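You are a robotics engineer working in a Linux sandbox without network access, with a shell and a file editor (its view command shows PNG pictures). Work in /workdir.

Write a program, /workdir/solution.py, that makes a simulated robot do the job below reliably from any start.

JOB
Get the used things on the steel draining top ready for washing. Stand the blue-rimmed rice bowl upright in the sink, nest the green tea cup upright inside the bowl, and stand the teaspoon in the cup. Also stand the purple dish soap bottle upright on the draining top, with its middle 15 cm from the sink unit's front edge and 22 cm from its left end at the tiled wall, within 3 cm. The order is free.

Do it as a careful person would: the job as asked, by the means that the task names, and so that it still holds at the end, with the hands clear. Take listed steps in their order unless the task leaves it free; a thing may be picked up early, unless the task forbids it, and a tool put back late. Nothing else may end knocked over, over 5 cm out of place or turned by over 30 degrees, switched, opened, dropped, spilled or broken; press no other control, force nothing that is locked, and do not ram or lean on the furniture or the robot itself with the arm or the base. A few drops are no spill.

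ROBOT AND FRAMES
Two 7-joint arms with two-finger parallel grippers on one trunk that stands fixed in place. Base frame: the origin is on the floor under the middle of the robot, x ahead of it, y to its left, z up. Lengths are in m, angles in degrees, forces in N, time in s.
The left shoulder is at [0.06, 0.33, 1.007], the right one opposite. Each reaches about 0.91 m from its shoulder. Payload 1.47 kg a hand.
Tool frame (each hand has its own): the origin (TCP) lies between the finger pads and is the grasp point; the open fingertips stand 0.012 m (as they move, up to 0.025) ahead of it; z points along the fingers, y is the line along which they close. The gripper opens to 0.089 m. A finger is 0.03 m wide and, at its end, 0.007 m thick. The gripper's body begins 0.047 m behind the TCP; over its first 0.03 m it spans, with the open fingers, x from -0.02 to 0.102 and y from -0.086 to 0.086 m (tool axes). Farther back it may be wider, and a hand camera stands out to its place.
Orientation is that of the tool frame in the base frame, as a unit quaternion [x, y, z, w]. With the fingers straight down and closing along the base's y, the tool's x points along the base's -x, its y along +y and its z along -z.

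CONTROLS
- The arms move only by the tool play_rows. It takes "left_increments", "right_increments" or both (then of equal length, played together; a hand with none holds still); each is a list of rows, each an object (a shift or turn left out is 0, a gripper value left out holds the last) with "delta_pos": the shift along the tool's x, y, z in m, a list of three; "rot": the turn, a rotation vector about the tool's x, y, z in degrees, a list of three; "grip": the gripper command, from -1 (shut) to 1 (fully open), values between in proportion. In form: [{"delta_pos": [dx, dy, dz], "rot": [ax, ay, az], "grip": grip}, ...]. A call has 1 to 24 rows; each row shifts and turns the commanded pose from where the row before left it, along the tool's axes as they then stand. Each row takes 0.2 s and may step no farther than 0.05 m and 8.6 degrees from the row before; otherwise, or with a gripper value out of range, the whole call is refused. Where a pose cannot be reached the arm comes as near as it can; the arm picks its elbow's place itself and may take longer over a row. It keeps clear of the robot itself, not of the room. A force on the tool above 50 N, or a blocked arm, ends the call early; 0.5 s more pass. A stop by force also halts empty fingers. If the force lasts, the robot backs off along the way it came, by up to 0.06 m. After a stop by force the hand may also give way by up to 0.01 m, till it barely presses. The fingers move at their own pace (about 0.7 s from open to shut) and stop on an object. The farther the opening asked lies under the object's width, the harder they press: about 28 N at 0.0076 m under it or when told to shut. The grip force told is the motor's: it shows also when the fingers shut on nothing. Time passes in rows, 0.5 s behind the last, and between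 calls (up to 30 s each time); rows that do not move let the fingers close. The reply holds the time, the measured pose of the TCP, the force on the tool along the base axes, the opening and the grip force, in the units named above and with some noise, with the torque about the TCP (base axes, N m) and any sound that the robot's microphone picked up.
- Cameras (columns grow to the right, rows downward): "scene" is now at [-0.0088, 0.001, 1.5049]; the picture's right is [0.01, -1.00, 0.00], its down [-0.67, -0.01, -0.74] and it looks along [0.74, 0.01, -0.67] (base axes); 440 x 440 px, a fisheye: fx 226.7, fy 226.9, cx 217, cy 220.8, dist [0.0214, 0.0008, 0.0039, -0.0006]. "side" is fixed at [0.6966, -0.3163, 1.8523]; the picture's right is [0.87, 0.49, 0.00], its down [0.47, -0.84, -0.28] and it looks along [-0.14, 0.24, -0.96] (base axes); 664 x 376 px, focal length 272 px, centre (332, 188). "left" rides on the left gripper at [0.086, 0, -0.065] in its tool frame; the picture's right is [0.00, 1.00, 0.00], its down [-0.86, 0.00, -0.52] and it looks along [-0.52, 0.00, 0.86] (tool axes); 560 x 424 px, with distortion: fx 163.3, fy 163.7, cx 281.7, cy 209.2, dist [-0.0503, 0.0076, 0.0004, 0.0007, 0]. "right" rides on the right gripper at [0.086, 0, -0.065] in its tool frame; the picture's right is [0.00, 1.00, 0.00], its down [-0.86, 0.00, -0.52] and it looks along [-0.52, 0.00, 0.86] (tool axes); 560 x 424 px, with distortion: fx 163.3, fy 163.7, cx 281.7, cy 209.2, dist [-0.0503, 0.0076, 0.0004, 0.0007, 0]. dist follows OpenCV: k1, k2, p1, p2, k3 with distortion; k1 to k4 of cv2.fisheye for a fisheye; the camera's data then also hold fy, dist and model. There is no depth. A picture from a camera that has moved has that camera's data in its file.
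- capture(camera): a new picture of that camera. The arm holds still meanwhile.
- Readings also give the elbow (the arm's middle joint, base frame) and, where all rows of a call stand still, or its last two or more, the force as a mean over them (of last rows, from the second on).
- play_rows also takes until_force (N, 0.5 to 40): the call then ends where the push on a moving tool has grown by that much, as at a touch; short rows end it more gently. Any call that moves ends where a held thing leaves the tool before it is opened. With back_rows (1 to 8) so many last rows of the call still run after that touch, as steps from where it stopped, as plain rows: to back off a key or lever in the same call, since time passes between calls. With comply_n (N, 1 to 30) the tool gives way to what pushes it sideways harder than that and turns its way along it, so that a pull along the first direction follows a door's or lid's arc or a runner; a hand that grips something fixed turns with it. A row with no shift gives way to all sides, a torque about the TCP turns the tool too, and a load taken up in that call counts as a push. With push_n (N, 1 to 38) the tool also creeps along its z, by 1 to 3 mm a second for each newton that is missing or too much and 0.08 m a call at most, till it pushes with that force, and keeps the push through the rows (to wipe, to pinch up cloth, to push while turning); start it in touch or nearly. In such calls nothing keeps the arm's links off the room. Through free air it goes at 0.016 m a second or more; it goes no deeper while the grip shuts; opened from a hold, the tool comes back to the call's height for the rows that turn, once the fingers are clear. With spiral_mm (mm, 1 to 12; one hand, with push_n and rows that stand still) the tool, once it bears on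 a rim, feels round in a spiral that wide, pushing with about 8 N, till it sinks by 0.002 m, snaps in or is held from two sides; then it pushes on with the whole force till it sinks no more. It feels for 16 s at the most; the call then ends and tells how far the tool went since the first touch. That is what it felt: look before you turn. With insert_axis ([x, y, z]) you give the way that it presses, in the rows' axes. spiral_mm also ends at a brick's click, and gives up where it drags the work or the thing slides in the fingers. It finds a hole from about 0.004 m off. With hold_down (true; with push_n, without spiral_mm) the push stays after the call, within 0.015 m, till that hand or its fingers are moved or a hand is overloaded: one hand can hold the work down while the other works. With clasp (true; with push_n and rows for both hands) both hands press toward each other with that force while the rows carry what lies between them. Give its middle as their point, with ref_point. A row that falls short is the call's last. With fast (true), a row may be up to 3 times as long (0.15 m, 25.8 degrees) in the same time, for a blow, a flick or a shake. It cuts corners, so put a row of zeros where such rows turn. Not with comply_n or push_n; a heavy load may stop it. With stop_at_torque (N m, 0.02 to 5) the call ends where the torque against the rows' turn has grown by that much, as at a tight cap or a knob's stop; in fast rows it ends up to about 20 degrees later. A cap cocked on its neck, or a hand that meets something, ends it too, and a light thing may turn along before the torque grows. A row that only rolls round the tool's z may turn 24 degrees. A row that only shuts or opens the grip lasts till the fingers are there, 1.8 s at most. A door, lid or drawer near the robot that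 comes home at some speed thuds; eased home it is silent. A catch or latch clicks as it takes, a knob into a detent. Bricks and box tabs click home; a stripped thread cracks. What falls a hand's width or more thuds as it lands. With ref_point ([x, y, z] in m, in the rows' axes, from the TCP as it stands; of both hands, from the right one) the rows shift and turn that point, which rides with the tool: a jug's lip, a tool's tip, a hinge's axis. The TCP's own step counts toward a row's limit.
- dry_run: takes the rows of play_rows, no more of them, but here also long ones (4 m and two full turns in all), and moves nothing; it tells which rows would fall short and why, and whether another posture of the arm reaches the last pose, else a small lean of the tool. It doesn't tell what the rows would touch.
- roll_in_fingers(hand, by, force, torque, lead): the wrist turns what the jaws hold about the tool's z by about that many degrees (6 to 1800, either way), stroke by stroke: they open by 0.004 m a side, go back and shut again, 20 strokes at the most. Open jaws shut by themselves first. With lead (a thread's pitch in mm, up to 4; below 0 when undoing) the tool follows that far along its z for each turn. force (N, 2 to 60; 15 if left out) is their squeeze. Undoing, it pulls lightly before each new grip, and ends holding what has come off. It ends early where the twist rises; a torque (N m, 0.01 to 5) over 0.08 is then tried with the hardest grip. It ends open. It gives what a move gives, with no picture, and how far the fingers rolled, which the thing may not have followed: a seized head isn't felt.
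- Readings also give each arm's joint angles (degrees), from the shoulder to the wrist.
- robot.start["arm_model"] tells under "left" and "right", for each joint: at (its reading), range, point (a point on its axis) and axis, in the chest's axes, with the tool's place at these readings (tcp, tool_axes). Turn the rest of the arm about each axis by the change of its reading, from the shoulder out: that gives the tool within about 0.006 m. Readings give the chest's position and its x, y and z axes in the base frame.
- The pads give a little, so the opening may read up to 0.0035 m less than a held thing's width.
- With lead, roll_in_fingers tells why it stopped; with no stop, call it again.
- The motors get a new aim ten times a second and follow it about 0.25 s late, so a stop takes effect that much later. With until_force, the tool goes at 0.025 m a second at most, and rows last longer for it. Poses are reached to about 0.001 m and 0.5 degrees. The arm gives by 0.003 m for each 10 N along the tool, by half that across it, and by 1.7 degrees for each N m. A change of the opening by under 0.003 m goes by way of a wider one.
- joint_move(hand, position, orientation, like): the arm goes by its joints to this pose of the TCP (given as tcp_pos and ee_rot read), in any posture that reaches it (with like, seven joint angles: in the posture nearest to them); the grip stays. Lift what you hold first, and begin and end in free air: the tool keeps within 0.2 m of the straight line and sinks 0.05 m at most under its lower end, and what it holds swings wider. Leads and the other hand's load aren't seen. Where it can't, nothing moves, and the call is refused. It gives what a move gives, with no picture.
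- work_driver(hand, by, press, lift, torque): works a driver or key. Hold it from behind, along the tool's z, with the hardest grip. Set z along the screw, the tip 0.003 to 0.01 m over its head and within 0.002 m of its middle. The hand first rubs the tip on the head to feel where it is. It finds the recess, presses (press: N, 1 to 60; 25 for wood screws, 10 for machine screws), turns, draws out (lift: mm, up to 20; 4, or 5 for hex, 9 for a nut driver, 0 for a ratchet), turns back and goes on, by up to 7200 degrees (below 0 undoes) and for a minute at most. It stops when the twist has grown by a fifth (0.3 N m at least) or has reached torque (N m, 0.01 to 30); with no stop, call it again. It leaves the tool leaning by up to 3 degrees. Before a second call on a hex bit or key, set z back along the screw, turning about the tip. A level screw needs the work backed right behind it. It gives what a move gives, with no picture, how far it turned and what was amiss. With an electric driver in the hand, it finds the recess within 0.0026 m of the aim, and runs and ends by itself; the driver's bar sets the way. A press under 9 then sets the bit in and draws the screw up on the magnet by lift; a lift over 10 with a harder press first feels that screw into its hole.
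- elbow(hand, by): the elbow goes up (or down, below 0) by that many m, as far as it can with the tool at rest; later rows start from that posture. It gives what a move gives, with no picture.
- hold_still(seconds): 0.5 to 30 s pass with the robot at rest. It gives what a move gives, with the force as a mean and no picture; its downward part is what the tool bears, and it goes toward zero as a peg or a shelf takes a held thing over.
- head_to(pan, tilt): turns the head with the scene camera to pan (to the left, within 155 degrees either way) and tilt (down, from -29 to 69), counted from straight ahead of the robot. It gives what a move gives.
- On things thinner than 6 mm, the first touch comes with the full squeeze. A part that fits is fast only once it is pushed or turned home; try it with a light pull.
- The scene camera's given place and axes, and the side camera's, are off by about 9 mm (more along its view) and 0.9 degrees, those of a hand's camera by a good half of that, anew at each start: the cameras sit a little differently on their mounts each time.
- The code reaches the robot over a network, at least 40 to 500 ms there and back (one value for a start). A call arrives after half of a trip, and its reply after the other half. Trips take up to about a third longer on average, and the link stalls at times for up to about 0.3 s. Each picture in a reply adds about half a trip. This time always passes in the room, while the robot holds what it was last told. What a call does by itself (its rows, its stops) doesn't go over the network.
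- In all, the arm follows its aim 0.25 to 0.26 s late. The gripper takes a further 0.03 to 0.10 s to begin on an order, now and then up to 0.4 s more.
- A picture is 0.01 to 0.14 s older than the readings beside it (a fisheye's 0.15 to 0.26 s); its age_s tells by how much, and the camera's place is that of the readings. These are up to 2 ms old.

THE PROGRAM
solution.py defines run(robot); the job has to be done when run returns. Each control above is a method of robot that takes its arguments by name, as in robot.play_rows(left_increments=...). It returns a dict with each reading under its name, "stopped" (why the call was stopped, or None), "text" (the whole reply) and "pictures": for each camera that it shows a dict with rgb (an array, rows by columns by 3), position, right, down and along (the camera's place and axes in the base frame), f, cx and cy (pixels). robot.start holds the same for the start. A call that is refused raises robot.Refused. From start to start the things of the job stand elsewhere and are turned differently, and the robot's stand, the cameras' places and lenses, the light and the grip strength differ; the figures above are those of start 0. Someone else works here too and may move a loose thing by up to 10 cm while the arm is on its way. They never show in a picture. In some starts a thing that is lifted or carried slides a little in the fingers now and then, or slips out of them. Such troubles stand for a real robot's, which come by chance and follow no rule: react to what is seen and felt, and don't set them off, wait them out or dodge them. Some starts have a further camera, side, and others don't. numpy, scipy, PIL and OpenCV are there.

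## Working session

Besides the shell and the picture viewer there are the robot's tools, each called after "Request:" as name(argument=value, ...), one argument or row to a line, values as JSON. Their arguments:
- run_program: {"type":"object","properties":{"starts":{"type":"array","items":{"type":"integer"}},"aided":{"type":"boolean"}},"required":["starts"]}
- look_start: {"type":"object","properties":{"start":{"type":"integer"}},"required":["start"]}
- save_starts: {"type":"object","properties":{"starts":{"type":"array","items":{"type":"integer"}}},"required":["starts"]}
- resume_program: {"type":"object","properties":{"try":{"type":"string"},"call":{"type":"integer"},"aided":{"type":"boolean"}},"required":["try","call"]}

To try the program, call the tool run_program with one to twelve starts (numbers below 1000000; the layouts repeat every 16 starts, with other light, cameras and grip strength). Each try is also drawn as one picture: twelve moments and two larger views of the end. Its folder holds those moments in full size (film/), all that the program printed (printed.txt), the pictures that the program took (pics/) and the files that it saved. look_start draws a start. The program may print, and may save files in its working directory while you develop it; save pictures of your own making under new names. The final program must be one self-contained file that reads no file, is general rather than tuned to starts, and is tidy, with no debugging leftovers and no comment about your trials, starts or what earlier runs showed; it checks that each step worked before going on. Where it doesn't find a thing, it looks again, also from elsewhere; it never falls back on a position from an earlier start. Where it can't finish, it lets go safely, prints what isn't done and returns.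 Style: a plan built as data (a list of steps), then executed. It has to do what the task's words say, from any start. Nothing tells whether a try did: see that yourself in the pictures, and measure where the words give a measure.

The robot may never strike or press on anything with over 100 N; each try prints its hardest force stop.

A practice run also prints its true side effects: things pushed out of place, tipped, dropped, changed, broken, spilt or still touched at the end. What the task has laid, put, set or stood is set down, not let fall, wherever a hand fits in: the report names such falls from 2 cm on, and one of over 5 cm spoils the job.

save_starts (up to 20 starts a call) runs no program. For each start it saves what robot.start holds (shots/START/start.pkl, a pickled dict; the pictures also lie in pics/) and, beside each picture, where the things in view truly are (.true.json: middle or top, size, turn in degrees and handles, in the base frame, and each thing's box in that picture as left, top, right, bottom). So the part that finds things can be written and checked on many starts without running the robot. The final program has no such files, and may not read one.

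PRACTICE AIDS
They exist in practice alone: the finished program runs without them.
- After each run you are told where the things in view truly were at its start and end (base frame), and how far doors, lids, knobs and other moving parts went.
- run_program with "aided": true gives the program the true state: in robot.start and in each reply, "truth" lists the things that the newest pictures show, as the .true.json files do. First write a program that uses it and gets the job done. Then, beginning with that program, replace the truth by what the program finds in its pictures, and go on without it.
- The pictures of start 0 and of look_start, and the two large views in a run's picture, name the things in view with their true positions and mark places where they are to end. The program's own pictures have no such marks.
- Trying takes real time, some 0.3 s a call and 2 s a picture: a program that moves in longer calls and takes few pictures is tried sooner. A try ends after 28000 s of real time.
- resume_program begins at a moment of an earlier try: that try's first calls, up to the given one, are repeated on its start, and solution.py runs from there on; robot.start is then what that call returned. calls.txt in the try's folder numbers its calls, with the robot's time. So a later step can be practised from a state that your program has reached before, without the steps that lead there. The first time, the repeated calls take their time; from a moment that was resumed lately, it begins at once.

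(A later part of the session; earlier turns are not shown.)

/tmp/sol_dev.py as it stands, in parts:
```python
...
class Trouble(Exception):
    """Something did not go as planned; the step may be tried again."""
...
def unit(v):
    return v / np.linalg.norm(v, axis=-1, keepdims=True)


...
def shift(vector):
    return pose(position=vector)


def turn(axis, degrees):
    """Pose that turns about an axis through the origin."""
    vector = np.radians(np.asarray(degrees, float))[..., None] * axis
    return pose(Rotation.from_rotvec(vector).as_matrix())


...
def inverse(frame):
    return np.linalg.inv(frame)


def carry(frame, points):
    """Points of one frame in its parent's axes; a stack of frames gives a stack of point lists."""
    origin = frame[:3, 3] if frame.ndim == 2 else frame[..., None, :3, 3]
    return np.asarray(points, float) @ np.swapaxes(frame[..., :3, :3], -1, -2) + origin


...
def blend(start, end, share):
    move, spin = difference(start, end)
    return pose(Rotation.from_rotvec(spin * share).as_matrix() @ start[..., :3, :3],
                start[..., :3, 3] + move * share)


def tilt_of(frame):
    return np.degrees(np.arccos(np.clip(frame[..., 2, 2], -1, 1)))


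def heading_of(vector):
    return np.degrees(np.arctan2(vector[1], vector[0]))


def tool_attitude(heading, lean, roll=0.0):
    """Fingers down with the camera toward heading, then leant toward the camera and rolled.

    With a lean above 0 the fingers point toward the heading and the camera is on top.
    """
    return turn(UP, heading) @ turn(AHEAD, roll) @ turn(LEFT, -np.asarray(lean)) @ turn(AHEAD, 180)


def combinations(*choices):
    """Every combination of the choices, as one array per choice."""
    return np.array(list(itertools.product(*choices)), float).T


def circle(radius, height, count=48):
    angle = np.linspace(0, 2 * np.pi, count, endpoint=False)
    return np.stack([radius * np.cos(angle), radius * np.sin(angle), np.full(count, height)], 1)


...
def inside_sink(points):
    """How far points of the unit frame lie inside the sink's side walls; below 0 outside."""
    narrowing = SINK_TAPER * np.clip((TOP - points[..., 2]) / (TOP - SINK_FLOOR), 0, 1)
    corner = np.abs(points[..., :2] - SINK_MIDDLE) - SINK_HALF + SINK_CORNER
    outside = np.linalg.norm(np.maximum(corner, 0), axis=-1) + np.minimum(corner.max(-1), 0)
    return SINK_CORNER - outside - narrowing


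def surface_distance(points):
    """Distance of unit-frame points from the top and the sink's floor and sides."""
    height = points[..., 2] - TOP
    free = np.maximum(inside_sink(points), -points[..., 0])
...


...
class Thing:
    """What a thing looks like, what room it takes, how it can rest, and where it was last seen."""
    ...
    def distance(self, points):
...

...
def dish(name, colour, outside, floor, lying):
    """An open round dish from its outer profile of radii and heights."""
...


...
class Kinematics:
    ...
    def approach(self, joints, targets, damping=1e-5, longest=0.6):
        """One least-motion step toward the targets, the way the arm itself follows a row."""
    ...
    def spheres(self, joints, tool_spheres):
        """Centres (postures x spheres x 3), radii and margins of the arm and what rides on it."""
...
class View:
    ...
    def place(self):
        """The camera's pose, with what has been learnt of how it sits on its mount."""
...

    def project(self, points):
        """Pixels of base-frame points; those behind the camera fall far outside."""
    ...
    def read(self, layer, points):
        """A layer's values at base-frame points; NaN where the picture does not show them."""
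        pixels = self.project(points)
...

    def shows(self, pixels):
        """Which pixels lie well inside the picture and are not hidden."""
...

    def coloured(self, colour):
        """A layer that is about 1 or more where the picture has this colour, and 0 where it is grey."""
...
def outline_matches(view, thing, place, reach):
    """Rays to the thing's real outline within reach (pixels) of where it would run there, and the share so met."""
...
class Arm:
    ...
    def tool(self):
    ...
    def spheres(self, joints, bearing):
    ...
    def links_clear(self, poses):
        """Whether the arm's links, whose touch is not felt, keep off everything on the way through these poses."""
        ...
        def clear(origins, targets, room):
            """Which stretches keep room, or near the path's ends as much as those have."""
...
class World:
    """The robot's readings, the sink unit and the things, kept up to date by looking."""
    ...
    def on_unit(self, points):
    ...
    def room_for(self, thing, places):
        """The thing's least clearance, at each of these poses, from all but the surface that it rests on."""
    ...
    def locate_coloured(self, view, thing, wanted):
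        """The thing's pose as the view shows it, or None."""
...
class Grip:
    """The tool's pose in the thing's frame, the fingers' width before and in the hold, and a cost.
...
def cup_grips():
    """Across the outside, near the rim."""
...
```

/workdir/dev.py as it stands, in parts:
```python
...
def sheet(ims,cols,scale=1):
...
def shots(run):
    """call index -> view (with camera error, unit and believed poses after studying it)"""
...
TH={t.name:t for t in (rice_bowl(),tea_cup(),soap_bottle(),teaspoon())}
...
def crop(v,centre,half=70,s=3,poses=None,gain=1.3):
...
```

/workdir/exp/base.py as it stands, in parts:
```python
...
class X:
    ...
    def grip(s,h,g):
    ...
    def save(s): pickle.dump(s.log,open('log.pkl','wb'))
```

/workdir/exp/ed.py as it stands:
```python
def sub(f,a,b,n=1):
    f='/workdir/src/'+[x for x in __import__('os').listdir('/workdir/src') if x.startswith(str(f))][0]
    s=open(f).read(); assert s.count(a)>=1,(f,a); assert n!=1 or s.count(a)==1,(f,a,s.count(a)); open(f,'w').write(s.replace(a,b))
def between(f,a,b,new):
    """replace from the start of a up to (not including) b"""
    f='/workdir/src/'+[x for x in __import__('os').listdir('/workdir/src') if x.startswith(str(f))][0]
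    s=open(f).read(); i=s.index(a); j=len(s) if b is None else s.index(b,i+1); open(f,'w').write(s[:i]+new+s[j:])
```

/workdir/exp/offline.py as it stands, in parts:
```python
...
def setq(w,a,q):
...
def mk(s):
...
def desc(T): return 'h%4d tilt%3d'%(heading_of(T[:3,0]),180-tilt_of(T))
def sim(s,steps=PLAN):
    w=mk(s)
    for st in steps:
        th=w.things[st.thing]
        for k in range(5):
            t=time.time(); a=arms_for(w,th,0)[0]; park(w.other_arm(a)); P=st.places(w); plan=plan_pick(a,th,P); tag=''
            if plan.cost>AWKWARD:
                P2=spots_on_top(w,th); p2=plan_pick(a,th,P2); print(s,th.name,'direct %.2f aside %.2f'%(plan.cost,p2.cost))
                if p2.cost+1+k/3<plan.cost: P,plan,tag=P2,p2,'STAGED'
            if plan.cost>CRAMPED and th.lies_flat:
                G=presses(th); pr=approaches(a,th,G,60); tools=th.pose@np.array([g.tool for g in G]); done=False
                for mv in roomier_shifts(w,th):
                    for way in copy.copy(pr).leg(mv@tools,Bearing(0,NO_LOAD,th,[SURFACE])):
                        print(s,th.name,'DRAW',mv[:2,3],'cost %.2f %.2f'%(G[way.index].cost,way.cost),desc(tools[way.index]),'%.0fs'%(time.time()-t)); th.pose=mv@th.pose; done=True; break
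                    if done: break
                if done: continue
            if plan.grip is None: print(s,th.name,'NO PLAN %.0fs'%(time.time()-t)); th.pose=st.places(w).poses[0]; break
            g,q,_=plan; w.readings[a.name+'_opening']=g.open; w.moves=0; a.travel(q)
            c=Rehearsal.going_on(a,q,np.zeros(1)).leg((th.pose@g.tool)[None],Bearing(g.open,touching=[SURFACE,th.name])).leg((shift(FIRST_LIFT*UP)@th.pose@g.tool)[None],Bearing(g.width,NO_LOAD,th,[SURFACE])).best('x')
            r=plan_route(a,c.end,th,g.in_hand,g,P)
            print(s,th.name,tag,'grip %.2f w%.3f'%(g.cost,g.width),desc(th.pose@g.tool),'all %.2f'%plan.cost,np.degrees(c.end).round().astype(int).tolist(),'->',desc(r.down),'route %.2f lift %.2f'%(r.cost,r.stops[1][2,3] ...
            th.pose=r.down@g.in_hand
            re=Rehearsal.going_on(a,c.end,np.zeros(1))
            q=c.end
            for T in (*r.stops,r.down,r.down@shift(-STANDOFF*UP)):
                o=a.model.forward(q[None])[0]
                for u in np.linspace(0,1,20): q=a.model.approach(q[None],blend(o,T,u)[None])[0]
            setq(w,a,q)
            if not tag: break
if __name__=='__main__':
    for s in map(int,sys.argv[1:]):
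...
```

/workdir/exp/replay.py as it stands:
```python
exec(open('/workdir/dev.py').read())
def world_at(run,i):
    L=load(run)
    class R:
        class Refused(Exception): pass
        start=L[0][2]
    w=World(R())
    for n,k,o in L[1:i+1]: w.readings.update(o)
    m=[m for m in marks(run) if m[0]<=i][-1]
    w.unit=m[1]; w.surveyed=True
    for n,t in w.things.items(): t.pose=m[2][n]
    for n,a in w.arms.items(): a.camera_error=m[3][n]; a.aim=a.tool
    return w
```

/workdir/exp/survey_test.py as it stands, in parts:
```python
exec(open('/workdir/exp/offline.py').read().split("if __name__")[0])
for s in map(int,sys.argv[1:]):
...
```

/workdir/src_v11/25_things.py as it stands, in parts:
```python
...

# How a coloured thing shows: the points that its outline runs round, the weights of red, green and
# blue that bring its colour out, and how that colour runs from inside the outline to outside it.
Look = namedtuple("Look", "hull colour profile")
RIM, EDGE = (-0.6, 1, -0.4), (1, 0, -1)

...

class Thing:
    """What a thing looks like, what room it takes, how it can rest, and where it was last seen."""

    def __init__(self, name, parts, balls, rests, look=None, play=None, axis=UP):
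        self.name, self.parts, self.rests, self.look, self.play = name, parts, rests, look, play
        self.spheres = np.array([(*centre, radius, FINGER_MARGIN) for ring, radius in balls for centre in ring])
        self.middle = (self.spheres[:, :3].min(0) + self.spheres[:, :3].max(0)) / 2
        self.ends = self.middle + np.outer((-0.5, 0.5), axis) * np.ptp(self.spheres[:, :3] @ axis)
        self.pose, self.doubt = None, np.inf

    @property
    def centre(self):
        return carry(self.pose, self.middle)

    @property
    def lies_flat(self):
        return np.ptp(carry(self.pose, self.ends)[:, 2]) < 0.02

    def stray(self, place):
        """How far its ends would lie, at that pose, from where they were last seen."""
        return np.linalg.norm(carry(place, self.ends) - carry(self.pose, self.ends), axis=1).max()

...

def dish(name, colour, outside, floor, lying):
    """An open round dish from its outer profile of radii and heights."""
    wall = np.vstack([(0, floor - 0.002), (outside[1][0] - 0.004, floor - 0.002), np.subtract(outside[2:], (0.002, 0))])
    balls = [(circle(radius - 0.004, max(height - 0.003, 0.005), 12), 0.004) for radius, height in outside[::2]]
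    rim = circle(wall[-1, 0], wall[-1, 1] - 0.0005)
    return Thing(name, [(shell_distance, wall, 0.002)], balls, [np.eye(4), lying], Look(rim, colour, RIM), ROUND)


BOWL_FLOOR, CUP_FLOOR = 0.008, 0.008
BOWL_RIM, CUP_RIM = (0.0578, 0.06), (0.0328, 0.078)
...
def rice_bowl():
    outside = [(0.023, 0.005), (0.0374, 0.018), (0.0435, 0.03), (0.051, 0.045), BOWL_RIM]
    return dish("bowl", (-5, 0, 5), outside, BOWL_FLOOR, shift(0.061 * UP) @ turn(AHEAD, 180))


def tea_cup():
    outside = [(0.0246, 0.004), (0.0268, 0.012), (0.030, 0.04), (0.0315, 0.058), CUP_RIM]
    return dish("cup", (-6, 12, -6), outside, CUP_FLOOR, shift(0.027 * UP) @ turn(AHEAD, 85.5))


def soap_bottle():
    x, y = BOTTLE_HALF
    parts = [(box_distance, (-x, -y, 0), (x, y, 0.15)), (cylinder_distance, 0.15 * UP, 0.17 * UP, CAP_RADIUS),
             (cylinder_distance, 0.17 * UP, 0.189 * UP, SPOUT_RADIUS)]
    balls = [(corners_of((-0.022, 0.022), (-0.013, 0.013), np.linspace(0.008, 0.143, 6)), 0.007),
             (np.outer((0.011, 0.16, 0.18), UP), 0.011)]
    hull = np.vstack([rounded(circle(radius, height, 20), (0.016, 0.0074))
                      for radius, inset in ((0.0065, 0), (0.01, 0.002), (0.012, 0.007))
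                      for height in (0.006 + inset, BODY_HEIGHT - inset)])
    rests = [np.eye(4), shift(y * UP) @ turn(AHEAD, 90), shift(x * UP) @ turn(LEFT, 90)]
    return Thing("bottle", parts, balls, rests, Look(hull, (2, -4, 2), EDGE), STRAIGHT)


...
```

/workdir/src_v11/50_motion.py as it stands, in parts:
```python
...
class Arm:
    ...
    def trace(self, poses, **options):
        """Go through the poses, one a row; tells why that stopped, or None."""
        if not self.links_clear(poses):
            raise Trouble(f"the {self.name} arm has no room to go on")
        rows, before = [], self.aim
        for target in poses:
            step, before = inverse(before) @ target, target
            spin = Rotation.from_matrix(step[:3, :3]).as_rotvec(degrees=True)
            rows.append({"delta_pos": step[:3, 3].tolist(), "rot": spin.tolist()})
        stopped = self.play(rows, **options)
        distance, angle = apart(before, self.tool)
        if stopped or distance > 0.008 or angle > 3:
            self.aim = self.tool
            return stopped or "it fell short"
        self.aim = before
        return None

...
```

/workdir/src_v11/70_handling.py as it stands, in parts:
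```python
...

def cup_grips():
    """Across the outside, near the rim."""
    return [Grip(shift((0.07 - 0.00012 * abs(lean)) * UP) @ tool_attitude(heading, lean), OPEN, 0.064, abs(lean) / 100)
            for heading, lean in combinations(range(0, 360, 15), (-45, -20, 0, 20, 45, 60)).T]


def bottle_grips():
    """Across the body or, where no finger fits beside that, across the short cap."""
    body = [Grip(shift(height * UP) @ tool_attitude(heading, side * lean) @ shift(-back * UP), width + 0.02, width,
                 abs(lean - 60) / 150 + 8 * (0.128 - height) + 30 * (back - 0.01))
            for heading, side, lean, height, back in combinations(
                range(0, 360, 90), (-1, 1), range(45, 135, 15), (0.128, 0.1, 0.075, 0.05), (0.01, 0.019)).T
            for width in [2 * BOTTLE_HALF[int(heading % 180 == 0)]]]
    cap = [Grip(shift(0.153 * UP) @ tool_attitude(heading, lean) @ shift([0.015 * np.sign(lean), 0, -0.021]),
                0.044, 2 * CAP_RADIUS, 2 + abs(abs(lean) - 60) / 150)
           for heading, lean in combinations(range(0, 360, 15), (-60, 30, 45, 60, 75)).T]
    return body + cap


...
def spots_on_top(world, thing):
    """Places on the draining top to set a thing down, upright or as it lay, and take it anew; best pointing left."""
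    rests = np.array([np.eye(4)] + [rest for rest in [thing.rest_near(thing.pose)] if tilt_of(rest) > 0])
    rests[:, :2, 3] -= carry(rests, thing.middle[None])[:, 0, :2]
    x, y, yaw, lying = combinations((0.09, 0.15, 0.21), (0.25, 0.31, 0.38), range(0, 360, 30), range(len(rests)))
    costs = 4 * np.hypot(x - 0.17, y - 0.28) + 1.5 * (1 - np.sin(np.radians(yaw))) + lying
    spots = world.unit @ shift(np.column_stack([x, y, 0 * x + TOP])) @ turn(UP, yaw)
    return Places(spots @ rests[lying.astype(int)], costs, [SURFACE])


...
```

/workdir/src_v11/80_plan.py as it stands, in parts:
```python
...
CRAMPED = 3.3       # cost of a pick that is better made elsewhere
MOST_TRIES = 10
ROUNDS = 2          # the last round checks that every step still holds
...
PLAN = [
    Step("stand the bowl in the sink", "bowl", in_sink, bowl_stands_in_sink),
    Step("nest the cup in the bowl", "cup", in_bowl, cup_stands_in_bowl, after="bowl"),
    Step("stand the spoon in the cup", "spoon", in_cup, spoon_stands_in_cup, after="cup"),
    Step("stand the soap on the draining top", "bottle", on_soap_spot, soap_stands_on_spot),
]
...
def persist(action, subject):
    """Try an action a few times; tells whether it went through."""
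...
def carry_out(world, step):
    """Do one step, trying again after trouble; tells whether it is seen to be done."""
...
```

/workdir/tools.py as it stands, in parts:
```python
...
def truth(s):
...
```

Request:
resume_program(
  try="009_start3",
  call=192,
)

```text
start 3: the program ran to its end; ended at 376 s after 1 calls; force stops 0; side effects: none; picture: runs/019_start3/film.png
truly, at the start (base frame, m): used rice bowl middle [0.3, 0.35, 0.831], turned 82.0 degrees; sink bowl top [0.49, -0.146, 0.64], turned -90.0 degrees; tea cup middle [0.516, 0.236, 0.839], turned 146.0 degrees; teaspoon middle [0.42, 0.449, 0.802], turned 178.0 degrees; dish soap bottle middle [0.525, -0.468, 0.894], turned 146.0 degrees; draining top top [0.45, 0.32, 0.8], turned -90.0 degrees; heater ignition button middle [0.638, 0.05, 1.093], slid to -0.0 (shut 0.0, open 0.005); heater temperature dial middle [0.653, 0.05, 1.093], turned to 100.0 degrees (shut 0.0, open 200.0); heater outlet hose middle [0.611, -0.022, 0.988], turned to 0.0 degrees (shut 0.0, open 40.0); heater outlet lever middle [0.552, -0.124, 0.94], turned to 0.0 degrees (shut 0.0, open 70.0); heater capacity slider middle [0.682, 0.083, 1.018], slid to 0.032 (shut 0.0, open 0.032); heater gas cock middle [0.7, 0.42, 1.007], turned to 90.0 degrees (shut 0.0, open 90.0); heater water valve middle [0.745, -0.131, 1.049], turned to 180.0 degrees (shut 0.0, open 180.0); cold tap handle middle [0.745, -0.185, 1.042], turned to 0.0 degrees (shut 0.0, open 150.0); spare gas cock middle [0.7, 0.332, 0.897], turned to 0.0 degrees (shut 0.0, open 90.0); heater battery drawer middle [0.729, 0.225, 1.076], slid to 0.0 (shut 0.0, open 0.085)
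truly, at the end (base frame, m): used rice bowl middle [0.413, -0.101, 0.671], turned 41.0 degrees; sink bowl top [0.49, -0.146, 0.64], turned -90.0 degrees; tea cup middle [0.415, -0.102, 0.687], turned 144.0 degrees; teaspoon middle [0.405, -0.122, 0.712], turned 60.0 degrees; dish soap bottle middle [0.406, 0.269, 0.894], turned -98.0 degrees; draining top top [0.45, 0.32, 0.8], turned -90.0 degrees; net sponge middle [0.414, -0.472, 1.163], turned -85.0 degrees; heater ignition button middle [0.638, 0.05, 1.093], slid to -0.0 (shut 0.0, open 0.005); heater temperature dial middle [0.653, 0.05, 1.093], turned to 100.0 degrees (shut 0.0, open 200.0); heater outlet hose middle [0.611, -0.022, 0.988], turned to 0.0 degrees (shut 0.0, open 40.0); heater outlet lever middle [0.552, -0.124, 0.94], turned to 0.0 degrees (shut 0.0, open 70.0); heater capacity slider middle [0.682, 0.083, 1.018], slid to 0.032 (shut 0.0, open 0.032)
truly, parts that move: heater ignition button slides from 0 (shut) to 5 (open) mm: -0 at the start, -0 to -0 on the way, -0 at the end; heater temperature dial turns from 0 (shut) to 200 (open) degrees: 100 at the start, 100 to 100 on the way, 100 at the end; heater outlet hose turns from 0 (shut) to 40 (open) degrees: 0 at the start, 0 to 0 on the way, 0 at the end; heater outlet lever turns from 0 (shut) to 70 (open) degrees: 0 at the start, 0 to 0 on the way, 0 at the end; heater capacity slider slides from 0 (shut) to 32 (open) mm: 32 at the start, 32 to 32 on the way, 32 at the end; heater gas cock turns from 0 (shut) to 90 (open) degrees: 90 at the start, 90 to 90 on the way, 90 at the end; heater water valve turns from 0 (shut) to 180 (open) degrees: 180 at the start, 180 to 180 on the way, 180 at the end; cold tap handle turns from 0 (shut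) to 150 (open) degrees: 0 at the start, 0 to 0 on the way, 0 at the end
```

```bash
cd /workdir && cat > exp/fake.py <<'E'
# kinematic stand-in that runs the real step logic with perfect perception
exec(open('/workdir/exp/offline.py').read().split("if __name__")[0])
LOG=[]
def _go(a,poses):
    q=a.joints
    for T in poses:
        for _ in range(3): q=a.model.approach(q[None],T[None])[0]
    setq(a.world,a,q); a.world.just_seen.clear()
    if a.held: a.world.truth[a.held.name]=a.tool@a.in_hand
def _trace(a,poses,push_n=None,**k):
    if not a.links_clear(poses): raise Trouble('no room to go on')
    before=a.tool; _go(a,poses)
    if push_n:
        w=a.world; th=min(w.things.values(),key=lambda t: t.distance(before[:3,3]+0.02*before[:3,2]))
        d=(a.tool-before)[:3,3]*[1,1,0]; P=w.truth[th.name]
        if th is w.cup: ax=unit(P[:3,2]*[1,1,0]); d=0.5*d+0.5*ax*(d@ax)
        w.truth[th.name]=shift(d)@P; LOG.append('draw %s'%np.round(d[:2],3))
def _feel(a,T,force=3.0,step=0.004):
    hit=step==0.001 or force==2.5
    if step==0.001: T=shift(0.005*UP)@T
    if force==2.5: T=a.down
    _trace(a,[blend(a.aim,T,u) for u in np.linspace(0,1,8)]); return hit
def _width(a,*ws):
    a.width=ws[-1]; o=a.want.width if len(ws)==2 and ws[-1]==0 and ws[0]==a.want.width+0.004 else ws[-1]
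    a.world.readings[a.name+'_opening']=o; return o
Arm.trace,Arm.feel,Arm.set_width=_trace,_feel,_width
def _study(w,v,wanted=None):
    for t in w.things.values():
        if all(a.held is not t for a in w.arms.values()):
            t.pose=w.truth[t.name]; t.doubt=0.004
            if t is wanted: w.just_seen.add(t)
    return True
class _V:
    def __init__(s,a): s.place=a.tool@CAMERA_MOUNT
World.study=_study; World.picture=lambda w,a:_V(a); World.bears_out=lambda *a:True
def _hold(w,a): a.held.pose=a.tool@a.in_hand; return 1
World.check_hold=_hold
_lu,_rf,_pu,_lg=line_up,reach_for,pick_up,let_go
def line_up(a,p,pl): a.down=_lu(a,p,pl); return a.down
def reach_for(a,t,g,q): a.want=g; return _rf(a,t,g,q)
def pick_up(a,t,p): _pu(a,t,p); LOG.append('pick %s %s w%.3f %.1f'%(a.name[0],desc(a.tool),p.grip.width,p.cost))
def let_go(a,t,wd):
    if a.held: P=a.tool@a.in_hand; LOG.append('set %s t%d'%(np.round(a.world.on_unit(carry(P,t.middle)),2),tilt_of(P)))
    _lg(a,t,wd)
def print(*a,**k):
    if k: __import__('builtins').print(*a,**k)
    else: LOG.append(str(a[0]).split(': ')[-1])
def world_for(s,seed=0,done=()):
    w=mk(s); w.random=np.random.default_rng(seed)
    for st in PLAN:
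        if st.thing in done:
            P=st.places(w); w.things[st.thing].pose=P.poses[np.argmin(P.costs+w.random.uniform(0,.01,len(P.costs)))]
    w.truth={n:t.pose for n,t in w.things.items()}
    w.surveyed=False
    for a in list(w.arms.values())[::-1]: persist(park,a)
    w.surveyed=True; LOG.clear()
    return w
def drop(w,th,where,rest,rng):
    """a random resting pose that touches nothing"""
    for _ in range(5000):
        x,y=rng.uniform((0.02,-0.45),(0.45,0.48)) if where!='left' else rng.uniform((0.08,0.0),(0.36,0.11))
        if where=='right': y=rng.uniform(-0.42,-0.2)
        lv=SINK_FLOOR if where!='top' else TOP
        P=turn(UP,rng.uniform(0,360))@rest; P=w.unit@shift([*([x,y]-carry(P,th.middle)[:2]),lv])@P
        pts=w.on_unit(carry(P,th.spheres[:,:3])); c=w.on_unit(carry(P,th.middle))
        if where=='top':
            if (surface_distance(c*[1,1,0]+(TOP-0.03)*UP)>-0.02): continue
        elif (inside_sink(pts)<th.spheres[:,3]).any() or np.linalg.norm((c-DRAIN)[:2])<DRAIN_RADIUS: continue
        if w.room_for(th,P[None])[0]>-0.002: th.pose=w.truth[th.name]=P; return c
def trial(s,name,where,rest,seed):
    order=[st.thing for st in PLAN]; w=world_for(s,seed,order[:order.index(name)]); th=w.things[name]
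    c=drop(w,th,where,th.rests[rest],np.random.default_rng(seed)); t=time.time(); ax=np.diff(carry(th.pose,th.ends),axis=0)[0]
    ok=carry_out(w,PLAN[order.index(name)])
    L=[k for k,_ in itertools.groupby(LOG)]
    print('OK  ' if ok else 'FAIL',s,name,where,rest,seed,np.round(c[:2],3),'ax%d'%heading_of(ax),'%.0fs'%(time.time()-t),'|',' ; '.join(L)[:260],flush=True)
    return ok
if __name__=='__main__':
    name,where,rest=sys.argv[1],sys.argv[2],int(sys.argv[3])
    for seed in range(int(sys.argv[4]),int(sys.argv[5])): trial(seed%16,name,where,rest,seed)
E
sed -i 's/^    if k: __import__/    if k: __import__/' exp/fake.py
export OMP_NUM_THREADS=1 OPENBLAS_NUM_THREADS=1
sed -i "s/MOST_TRIES = 10/MOST_TRIES = 10/" src/80_plan.py
(timeout 550 python exp/fake.py cup left 1 0 10 > /tmp/f1.txt 2>&1 &  timeout 550 python exp/fake.py bottle right 1 0 10 > /tmp/f2.txt 2>&1; wait); cat /tmp/f1.txt /tmp/f2.txt
```

```text
FAIL 0 cup left 1 0 [0.258 0.03 ] ax-75 12s | no clear way to take the cup
FAIL 1 cup left 1 1 [0.346 0.034] ax62 12s | draw [-0.061 -0.021] ; draw [-0.024 -0.008] ; no clear way to take the cup
FAIL 2 cup left 1 2 [0.153 0.033] ax-156 10s | draw [0.037 0.007] ; no clear way to take the cup
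FAIL 3 cup left 1 3 [0.243 0.01 ] ax65 9s | no clear way to take the cup
FAIL 4 cup left 1 4 [0.344 0.056] ax-98 9s | draw [-0.048 -0.056] ; draw [-0.036 -0.005] ; draw [-0.02  -0.003] ; draw [0.013 0.036] ; no clear way to take the cup
FAIL 5 cup left 1 5 [0.16  0.006] ax48 7s | no clear way to take the cup
FAIL 6 cup left 1 6 [0.231 0.038] ax42 10s | no clear way to take the cup
FAIL 7 cup left 1 7 [0.143 0.033] ax-135 9s | draw [ 0.021 -0.006] ; no clear way to take the cup
FAIL 8 cup left 1 8 [0.203 0.041] ax-51 8s | no clear way to take the cup
FAIL 9 cup left 1 9 [0.324 0.032] ax127 8s | draw [-0.068  0.024] ; draw [-0.005 -0.024] ; no clear way to take the cup
Traceback (most recent call last):
  File "/workdir/exp/fake.py", line 79, in <module>
    for seed in range(int(sys.argv[4]),int(sys.argv[5])): trial(seed%16,name,where,rest,seed)
                                                          ~~~~~^^^^^^^^^^^^^^^^^^^^^^^^^^^^^^
  File "/workdir/exp/fake.py", line 73, in trial
    ok=carry_out(w,PLAN[order.index(name)])
  File "/workdir/src/80_plan.py", line 194, in carry_out
    move(world, step, thing, attempt)
    ~~~~^^^^^^^^^^^^^^^^^^^^^^^^^^^^^
  File "/workdir/src/80_plan.py", line 139, in move
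    deliver(arm, step)
    ~~~~~~~^^^^^^^^^^^
  File "/workdir/src/80_plan.py", line 149, in deliver
    set_down(arm, lambda: step.places(arm.world))
    ~~~~~~~~^^^^^^^^^^^^^^^^^^^^^^^^^^^^^^^^^^^^^
  File "/workdir/src/70_handling.py", line 277, in set_down
    dbg("   touch", touched, round(arm.tool[2, 3] - down[2, 3], 4))
    ^^^
NameError: name 'dbg' is not defined
```

```bash
cd /workdir && sed -i 's/^LOG=\[\]/LOG=[]; dbg=lambda *a: None/' exp/fake.py && python - <<'E'
exec(open('/workdir/exp/ed.py').read())
sub(70,"combinations(range(0, 360, 15), (-45, -20, 0, 20, 45, 60)).T]","combinations(range(0, 360, 15), (-90, -70, -45, -20, 0, 20, 45, 60, 75, 90, 110)).T]")
E
export OMP_NUM_THREADS=1 OPENBLAS_NUM_THREADS=1
(timeout 550 python exp/fake.py cup left 1 0 10 > /tmp/f1.txt 2>&1 &  timeout 550 python exp/fake.py bottle right 1 0 10 > /tmp/f2.txt 2>&1; wait); cat /tmp/f1.txt /tmp/f2.txt
```

```text
OK   0 cup left 1 0 [0.258 0.03 ] ax-75 19s | pick l h -75 tilt 15 w0.064 4.6 ; set [0.15 0.25 0.83] t85 ; pick l h   3 tilt 18 w0.064 2.9 ; set [0.15 0.25 0.84] t0 ; pick l h  74 tilt  0 w0.064 1.4 ; set [ 0.17 -0.1   0.69] t0
OK   1 cup left 1 1 [0.346 0.034] ax62 28s | draw [-0.061 -0.021] ; draw [-0.024 -0.008] ; pick l h  62 tilt  4 w0.064 4.4 ; set [0.09 0.25 0.83] t85 ; pick l h 166 tilt 42 w0.064 3.2 ; set [ 0.17 -0.1   0.69] t0
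OK   2 cup left 1 2 [0.153 0.033] ax-156 19s | draw [0.037 0.007] ; pick l h  23 tilt  4 w0.064 5.6 ; set [0.09 0.25 0.83] t85 ; pick l h 136 tilt 42 w0.064 2.9 ; set [ 0.17 -0.1   0.69] t0
OK   3 cup left 1 3 [0.243 0.01 ] ax65 18s | pick l h  65 tilt 24 w0.064 4.8 ; set [0.21 0.25 0.83] t85 ; pick l h  33 tilt 18 w0.064 3.1 ; set [0.21 0.25 0.84] t0 ; pick l h  44 tilt  0 w0.064 1.0 ; set [ 0.17 -0.1   0.69] t0
FAIL 4 cup left 1 4 [0.344 0.056] ax-98 60s | draw [-0.048 -0.056] ; draw [-0.036 -0.005] ; draw [-0.02  -0.003] ; draw [0.013 0.036] ; pick l h -98 tilt  4 w0.064 4.3 ; set [0.15 0.25 0.83] t85 ; pick l h   0 tilt 15 w0.064 3.1 ; set [0.15 0.25 0.83] t85 ; pick l h   0 tilt 15 w0.064 3.1 ; set [0.15 0.25
OK   5 cup left 1 5 [0.16  0.006] ax48 17s | pick l h  51 tilt 18 w0.064 4.3 ; set [0.15 0.25 0.84] t0 ; pick l h  59 tilt  0 w0.064 1.1 ; set [ 0.17 -0.1   0.69] t0
OK   6 cup left 1 6 [0.231 0.038] ax42 26s | pick l h-137 tilt  4 w0.064 4.7 ; set [0.21 0.25 0.83] t85 ; pick l h  29 tilt 15 w0.064 3.2 ; set [0.21 0.25 0.83] t85 ; pick l h   0 tilt 15 w0.064 3.1 ; set [0.21 0.25 0.83] t85 ; pick l h   3 tilt 18 w0.064 3.0 ; set [0.15 0.25 0.84] t0 ; pick l h  29 tilt
OK   7 cup left 1 7 [0.143 0.033] ax-135 27s | draw [ 0.021 -0.006] ; pick l h  44 tilt  4 w0.064 5.3 ; set [0.15 0.25 0.83] t85 ; pick l h -26 tilt 18 w0.064 3.0 ; set [0.15 0.25 0.84] t0 ; pick l h  30 tilt  0 w0.064 1.4 ; set [ 0.17 -0.1   0.69] t0
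OK   8 cup left 1 8 [0.203 0.041] ax-51 19s | pick l h -51 tilt  4 w0.064 4.2 ; set [0.15 0.25 0.83] t85 ; pick l h   3 tilt 18 w0.064 2.9 ; set [0.15 0.25 0.84] t0 ; pick l h  29 tilt  0 w0.064 1.4 ; set [ 0.17 -0.1   0.69] t0
OK   9 cup left 1 9 [0.324 0.032] ax127 35s | draw [-0.068  0.024] ; draw [-0.005 -0.024] ; pick l h -52 tilt  4 w0.064 4.6 ; set [0.15 0.25 0.83] t85 ; pick l h-150 tilt 40 w0.064 3.7 ; set [ 0.17 -0.1   0.69] t0
OK   0 bottle right 1 0 [ 0.254 -0.241] ax-89 5s | pick r h -89 tilt  0 w0.058 2.9 ; set [0.15 0.27 0.89] t0
OK   1 bottle right 1 1 [ 0.154 -0.238] ax57 7s | pick r h  57 tilt 15 w0.058 3.2 ; set [0.15 0.27 0.89] t0
OK   2 bottle right 1 2 [ 0.312 -0.278] ax56 13s | draw [-0.035 -0.02 ] ; pick r h  56 tilt  0 w0.058 3.2 ; set [0.15 0.27 0.89] t0
OK   3 bottle right 1 3 [ 0.205 -0.258] ax-105 13s | pick r h-105 tilt  0 w0.058 3.5 ; set [0.15 0.27 0.89] t0
OK   4 bottle right 1 4 [ 0.281 -0.244] ax-27 13s | draw [-0.061 -0.035] ; pick r h -27 tilt  0 w0.058 2.9 ; set [0.15 0.27 0.89] t0
OK   5 bottle right 1 5 [ 0.207 -0.223] ax-146 28s | draw [-0.   -0.07] ; pick r h-146 tilt 14 w0.058 3.5 ; set [0.15 0.27 0.89] t0
OK   6 bottle right 1 6 [ 0.2   -0.229] ax137 14s | pick r h 137 tilt  0 w0.058 3.1 ; set [0.15 0.27 0.89] t0
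OK   7 bottle right 1 7 [ 0.289 -0.249] ax-8 31s | draw [-0.05  -0.087] ; pick r h  -8 tilt  0 w0.058 5.6 ; set [0.15 0.27 0.89] t0
OK   8 bottle right 1 8 [ 0.285 -0.286] ax-9 27s | draw [-0.061 -0.035] ; pick r h  -9 tilt  0 w0.058 3.7 ; set [0.15 0.27 0.89] t0
OK   9 bottle right 1 9 [ 0.328 -0.231] ax-119 106s | draw [-0.   -0.04] ; draw [-0.061 -0.035] ; draw [-0.04 -0.  ] ; draw [-0.035  0.02 ] ; pick r h-119 tilt  0 w0.058 3.1 ; set [0.15 0.27 0.89] t0
```

```bash
cd /workdir && python - <<'E'
exec(open('/workdir/exp/ed.py').read())
between(70,'def cup_grips','def bottle_grips','''def cup_grips():
    """Across the outside, near the rim; the steepest leans can only carry it as it lies."""
    return [Grip(shift((0.07 - 0.00012 * abs(lean)) * UP) @ tool_attitude(heading, lean), OPEN, 0.064,
                 abs(lean) / 100 + (not -45 <= lean <= 90))
            for heading, lean in combinations(range(0, 360, 15), (-90, -70, -45, -20, 0, 20, 45, 60, 75, 90, 110)).T]


''')
sub(70,"1.5 * (1 - np.sin(np.radians(yaw))) + lying","1.5 * (1 - np.sin(np.radians(yaw))) + 2 * lying")
E
export OMP_NUM_THREADS=1 OPENBLAS_NUM_THREADS=1
( (timeout 280 python exp/fake.py cup left 1 0 10;timeout 280 python exp/fake.py cup top 1 0 10) > /tmp/f1.txt 2>&1 &  (timeout 280 python exp/fake.py spoon sink 0 0 10;  timeout 280 python exp/fake.py bottle top 1 0 10) > /tmp/f2.txt 2>&1; wait); cat /tmp/f1.txt /tmp/f2.txt | sed 's/ w0.0[0-9]*//g; s/pick /p/g; s/tilt/t/g; s/  */ /g' | cut -c1-230
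```

```text
OK 0 cup left 1 0 [0.258 0.03 ] ax-75 26s | pl h -75 t 15 5.5 ; set [0.21 0.25 0.84] t0 ; pl h 44 t 0 1.2 ; set [ 0.17 -0.1 0.69] t0
OK 1 cup left 1 1 [0.346 0.034] ax62 43s | draw [-0.061 -0.021] ; draw [-0.024 -0.008] ; pl h 62 t 4 5.6 ; set [0.09 0.25 0.83] t85 ; pl h 166 t 42 3.2 ; set [ 0.17 -0.1 0.69] t0
OK 2 cup left 1 2 [0.153 0.033] ax-156 26s | draw [0.037 0.007] ; pl h-156 t 4 6.8 ; set [0.15 0.25 0.84] t0 ; pl h 74 t 0 1.3 ; set [ 0.17 -0.1 0.69] t0
OK 3 cup left 1 3 [0.243 0.01 ] ax65 25s | pl h 65 t 4 6.5 ; set [0.15 0.25 0.83] t85 ; pl h 3 t 18 3.1 ; set [0.21 0.25 0.84] t0 ; pl h 29 t 0 1.0 ; set [ 0.17 -0.1 0.69] t0
OK 4 cup left 1 4 [0.344 0.056] ax-98 61s | draw [-0.048 -0.056] ; draw [-0.036 -0.005] ; draw [-0.02 -0.003] ; draw [0.013 0.036] ; pl h -98 t 4 5.3 ; set [0.15 0.25 0.83] t85 ; pl h 0 t 15 4.1 ; set [0.15 0.25 0.83] t85 ; pl h 0
OK 5 cup left 1 5 [0.16 0.006] ax48 14s | pl h 51 t 18 4.3 ; set [0.15 0.25 0.84] t0 ; pl h 29 t 0 1.1 ; set [ 0.17 -0.1 0.69] t0
OK 6 cup left 1 6 [0.231 0.038] ax42 19s | pl h-137 t 4 6.7 ; set [0.21 0.25 0.83] t85 ; pl h 29 t 15 4.0 ; set [0.21 0.25 0.84] t0 ; pl h 74 t 0 1.2 ; set [ 0.17 -0.1 0.69] t0
OK 7 cup left 1 7 [0.143 0.033] ax-135 25s | draw [ 0.021 -0.006] ; pl h-135 t 4 7.1 ; set [0.15 0.25 0.83] t85 ; pl h 3 t 18 2.9 ; set [0.15 0.25 0.84] t0 ; pl h 45 t 0 1.3 ; set [ 0.17 -0.1 0.69] t0
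OK 8 cup left 1 8 [0.203 0.041] ax-51 20s | pl h -51 t 4 5.2 ; set [0.15 0.25 0.83] t85 ; pl h 3 t 18 2.9 ; set [0.15 0.25 0.84] t0 ; pl h 29 t 0 1.4 ; set [ 0.17 -0.1 0.69] t0
OK 0 cup top 1 0 [0.027 0.306] ax-121 6s | pl h 28 t 66 2.0 ; set [ 0.17 -0.1 0.69] t0
OK 1 cup top 1 1 [0.24 0.434] ax-38 40s | draw [ 0.017 -0.048] ; draw [-0.023 -0.005] ; draw [ 0.025 -0.029] ; pl h -38 t 10 3.7 ; set [0.15 0.25 0.84] t0 ; pl h 29 t 0 1.4 ; set [ 0.17 -0.1 0.69] t0
OK 2 cup top 1 2 [0.206 0.172] ax62 9s | pl h-117 t 40 3.4 ; set [ 0.17 -0.1 0.69] t0
OK 3 cup top 1 3 [0.148 0.24 ] ax169 15s | pl h 169 t 15 4.6 ; set [0.21 0.25 0.84] t0 ; pl h 44 t 0 1.1 ; set [ 0.17 -0.1 0.69] t0
OK 4 cup top 1 4 [0.055 0.115] ax45 5s | pl h-103 t 66 2.2 ; set [ 0.17 -0.1 0.69] t0
FAIL 5 cup top 1 5 [0.366 0.301] ax95 7s | no clear way to take the cup
OK 6 cup top 1 6 [0.048 0.356] ax-152 16s | pl h-155 t 18 5.5 ; set [0.21 0.25 0.84] t0 ; pl h 44 t 0 1.2 ; set [ 0.17 -0.1 0.69] t0
OK 7 cup top 1 7 [0.289 0.384] ax-170 10s | pl h -21 t 66 4.4 ; set [ 0.17 -0.1 0.69] t0
OK 8 cup top 1 8 [ 0.027 -0.281] ax52 7s | pr h 21 t 66 1.9 ; set [ 0.17 -0.1 0.69] t0
OK 9 cup top 1 9 [0.354 0.216] ax-120 5s | pl h 59 t 65 2.0 ; set [ 0.17 -0.1 0.69] t0
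FAIL 0 spoon sink 0 0 [ 0.149 -0.057] ax10 3s | no clear way to take the spoon
OK 1 spoon sink 0 1 [ 0.215 -0.325] ax145 38s | draw [-0. 0.04] ; pr h 145 t 11 3.5 ; set [ 0.17 -0.12 0.72] t67
OK 2 spoon sink 0 2 [ 0.132 -0.172] ax-66 11s | draw [ 0.035 -0.061] ; pr h -66 t 11 3.0 ; set [ 0.17 -0.08 0.72] t67
OK 3 spoon sink 0 3 [ 0.27 -0.362] ax155 29s | draw [-0.05 0.087] ; pr h 155 t 0 3.1 ; set [0.15 0.25 0.8 ] t0 ; pl h 90 t 30 1.4 ; set [ 0.16 -0.12 0.72] t68
OK 4 spoon sink 0 4 [0.234 0.009] ax-179 22s | pl h 0 t 12 2.8 ; set [0.15 0.25 0.8 ] t0 ; pl h 90 t 19 1.7 ; set [ 0.16 -0.12 0.72] t68
OK 5 spoon sink 0 5 [ 0.208 -0.261] ax116 9s | pr h 116 t 11 2.8 ; set [ 0.17 -0.12 0.72] t67
OK 6 spoon sink 0 6 [ 0.176 -0.16 ] ax-42 14s | draw [-0. -0.1] ; pr h -42 t 12 2.9 ; set [ 0.17 -0.08 0.72] t67
OK 7 spoon sink 0 7 [ 0.234 -0.22 ] ax4 19s | draw [-0.02 -0.035] ; pr h 4 t 12 3.0 ; set [ 0.17 -0.08 0.72] t67
OK 8 spoon sink 0 8 [ 0.226 -0.226] ax92 9s | pr h 92 t 12 2.5 ; set [ 0.17 -0.12 0.72] t67
FAIL 9 spoon sink 0 9 [0.208 0.001] ax23 26s | no clear way to take the spoon
OK 0 bottle top 1 0 [0.027 0.306] ax-121 13s | pl h-121 t 44 3.2 ; set [0.15 0.27 0.89] t0
OK 1 bottle top 1 1 [0.032 0.251] ax103 3s | pl h 103 t 14 2.0 ; set [0.15 0.27 0.89] t0
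OK 2 bottle top 1 2 [0.206 0.172] ax62 6s | pl h-117 t 29 1.4 ; set [0.15 0.27 0.89] t0
OK 3 bottle top 1 3 [0.148 0.24 ] ax169 4s | pl h -10 t 0 2.7 ; set [0.15 0.27 0.89] t0
OK 4 bottle top 1 4 [0.055 0.115] ax45 3s | pl h-134 t 15 1.5 ; set [0.15 0.27 0.89] t0
OK 5 bottle top 1 5 [0.137 0.368] ax-66 7s | pl h -66 t 29 1.5 ; set [0.15 0.27 0.89] t0
OK 6 bottle top 1 6 [0.048 0.356] ax-152 12s | pl h 27 t 0 3.1 ; set [0.15 0.27 0.89] t0
OK 7 bottle top 1 7 [0.022 0.314] ax-163 11s | pl h -9 t 64 3.1 ; set [0.15 0.27 0.89] t0
OK 8 bottle top 1 8 [ 0.027 -0.281] ax52 4s | pr h 52 t 29 1.1 ; set [0.15 0.27 0.89] t0
OK 9 bottle top 1 9 [0.354 0.216] ax-120 6s | pl h-120 t 44 2.0 ; set [0.15 0.27 0.89] t0
```

```bash
cd /workdir && cat > /tmp/a5.py <<'E'
exec(open('/workdir/dev.py').read())
S=shots('14_37'); ims=[]
for i,v in S.items():
    t=v.truth.get('tea cup')
    if i<70 or not t or not v.arm: continue
    c=np.array(t['centre']); d=np.linalg.norm(v.place[:3,3]-c)
    if d>0.45: continue
    im=crop(v,c,45,2); p=np.rint(v.project(c)).astype(int); p=np.clip(p,45,v.size-45)-45
    g=v.coloured(TH['cup'].look.colour)[p[1]:p[1]+90,p[0]:p[0]+90]
    g=cv2.resize(np.clip(g*100+30,0,255).astype(np.uint8),None,fx=2,fy=2); ims.append(np.hstack([im,np.dstack([g]*3)]))
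print(len(ims)); save('t',sheet(ims[:20],4))
E
python /tmp/a5.py
```

```text
43
```

View /workdir/pics/t.png

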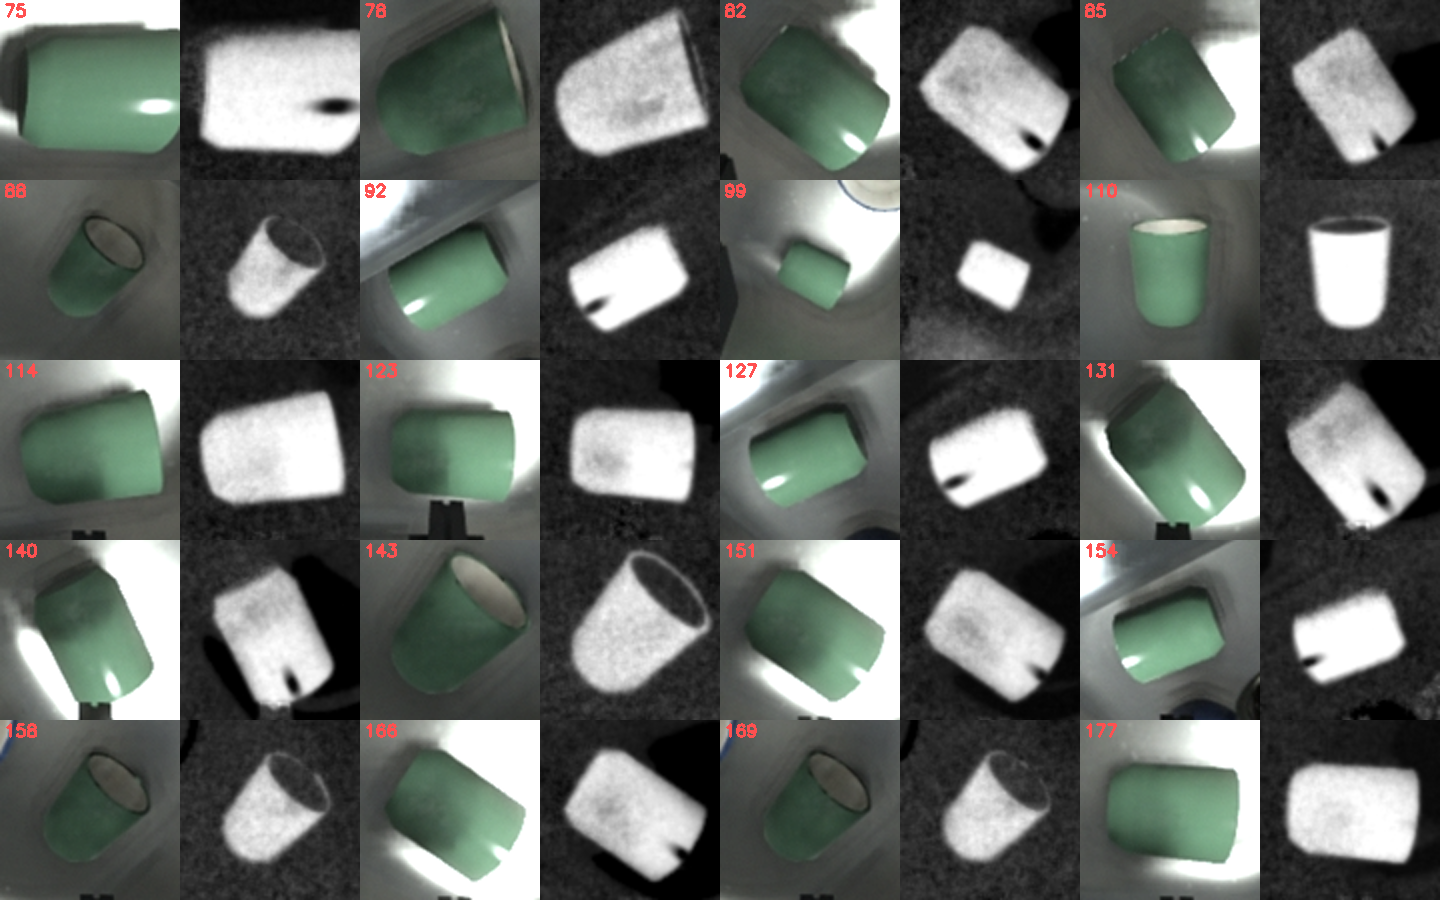

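```bash
cd /workdir && grep -n "\.look\b\|look=" src/*.py exp/*.py dev.py | cut -c1-170
```

```text
src/25_things.py:19:    def __init__(self, name, parts, balls, rests, look=None, play=None, axis=UP):
src/25_things.py:20:        self.name, self.parts, self.rests, self.look, self.play = name, parts, rests, look, play
src/45_finding.py:205:    hull = carry(inverse(view.place) @ place, thing.look.hull)
src/45_finding.py:217:    values = view.read(view.coloured(thing.look.colour), carry(view.place, probes))
src/45_finding.py:219:    response = sum(weight * np.roll(values, k * gap, 1) for k, weight in zip((1, 0, -1), thing.look.profile))
src/45_finding.py:240:        normals = silhouette(carry(to_camera @ placed(values), thing.look.hull))[1]
src/45_finding.py:268:    radius, _, height = dish.look.hull[0]
src/45_finding.py:269:    flat = np.tanh(np.nan_to_num(flattened(view, view.coloured(dish.look.colour), corner, free.shape, height)))
src/60_world.py:147:        for rest, ray, level in itertools.product(rests, patch_middles(view, thing.look.colour), (TOP, SINK_FLOOR)):
dev.py:72:        c,_=silhouette(carry(inverse(v.place)@P,th.look.hull)); draw3(v,im,carry(v.place,c),col,s,True,off)
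```

```bash
cd /workdir && python - <<'E'
exec(open('/workdir/exp/ed.py').read())
between(25,"# How a coloured thing shows","RIM, EDGE =",'''# How a coloured thing shows: the points that its outline runs round, and how its colour runs from
# inside that outline to outside it.
Look = namedtuple("Look", "hull profile")
''')
between(25,'class Thing:','        self.spheres =','''class Thing:
    """What a thing looks like, what room it takes, how it can rest, and where it was last seen.

    Its colour is the weights of red, green and blue that bring it out; its looks are those standing and tipped over.
    """

    def __init__(self, name, parts, balls, rests, colour=None, looks=None, play=None, axis=UP):
        self.name, self.parts, self.rests = name, parts, rests
        self.colour, self.looks, self.play = colour, looks, play
''')
sub(25,'''    def stray(self, place):''','''    def look(self, place):
        return self.looks[int(tilt_of(place) > 45)]

    def stray(self, place):''')
between(25,'def dish(','BOWL_FLOOR, CUP_FLOOR','''def dish(name, colour, outside, floor, lying, coloured_outside):
    """An open round dish with a coloured rim, from its outer profile of radii and heights."""
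    wall = np.vstack([(0, floor - 0.002), (outside[1][0] - 0.004, floor - 0.002), np.subtract(outside[2:], (0.002, 0))])
    balls = [(circle(radius - 0.004, max(height - 0.003, 0.005), 12), 0.004) for radius, height in outside[::2]]
    rim = Look(circle(wall[-1, 0], wall[-1, 1] - 0.0005), RIM)
    whole = Look(np.vstack([circle(*ring, 24) for ring in outside]), EDGE)
    return Thing(name, [(shell_distance, wall, 0.002)], balls, [np.eye(4), lying], colour,
                 [rim, whole if coloured_outside else rim], ROUND)


''')
sub(25,'shift(0.061 * UP) @ turn(AHEAD, 180))','shift(0.061 * UP) @ turn(AHEAD, 180), False)')
sub(25,'shift(0.027 * UP) @ turn(AHEAD, 85.5))','shift(0.027 * UP) @ turn(AHEAD, 85.5), True)')
sub(25,'Look(hull, (2, -4, 2), EDGE), STRAIGHT)','(2, -4, 2), [Look(hull, EDGE)] * 2, STRAIGHT)')
sub(45,'''    hull = carry(inverse(view.place) @ place, thing.look.hull)
''','''    look = thing.look(place)
    hull = carry(inverse(view.place) @ place, look.hull)
''')
sub(45,'thing.look.colour','thing.colour'); sub(45,'thing.look.profile','look.profile')
sub(45,'thing.look.hull))[1]','thing.look(start).hull))[1]')
sub(45,'dish.look.hull[0]','dish.look(corner).hull[0]'); sub(45,'dish.look.colour','dish.colour')
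sub(60,'thing.look.colour','thing.colour')
E
sed -i 's/th.look.hull/th.look(P).hull/' dev.py
cat > /tmp/a6.py <<'E'
exec(open('/workdir/exp/replay.py').read())
S=shots('14_37'); ims=[]; w=world_at('14_37',75); cup=w.cup
for i,v in S.items():
    t=v.truth.get('tea cup')
    if i<70 or not t or not v.arm: continue
    c=np.array(t['centre']); d=np.linalg.norm(v.place[:3,3]-c)
    if d>0.45 or not v.shows(v.project(c)): continue
    cup.pose=None; t0=time.time(); F=w.locate_coloured(v,cup,True)
    if F is None: print(i,'d%.2f'%d,None)
    else: print(i,'d%.2f'%d,np.round(1000*(carry(F,[0,0,.039])-c),1),'h%d/%d t%d'%(heading_of(F[:3,0]),t['yaw'],tilt_of(F)),'%.2f %.1fs'%(outline_matches(v,cup,F,1)[1],time.time()-t0))
    if len(ims)<18: ims.append(crop(v,c,45,3,{'cup':F}))
save('t',sheet(ims,6))
E
python /tmp/a6.py
```

```text
Traceback (most recent call last):
  File "/tmp/a6.py", line 7, in <module>
    if d>0.45 or not v.shows(v.project(c)): continue
                     ~~~~~~~^^^^^^^^^^^^^^
  File "/workdir/src/40_view.py", line 82, in shows
    return inside & (self.sample(self.hidden, pixels, 1) == 0)
                     ~~~~~~~~~~~^^^^^^^^^^^^^^^^^^^^^^^^
  File "/workdir/src/40_view.py", line 72, in sample
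    return ndimage.map_coordinates(layer, where, order=1, cval=outside, output=np.float32)
           ~~~~~~~~~~~~~~~~~~~~~~~^^^^^^^^^^^^^^^^^^^^^^^^^^^^^^^^^^^^^^^^^^^^^^^^^^^^^^^^
RuntimeError: input and output rank must be > 0
```

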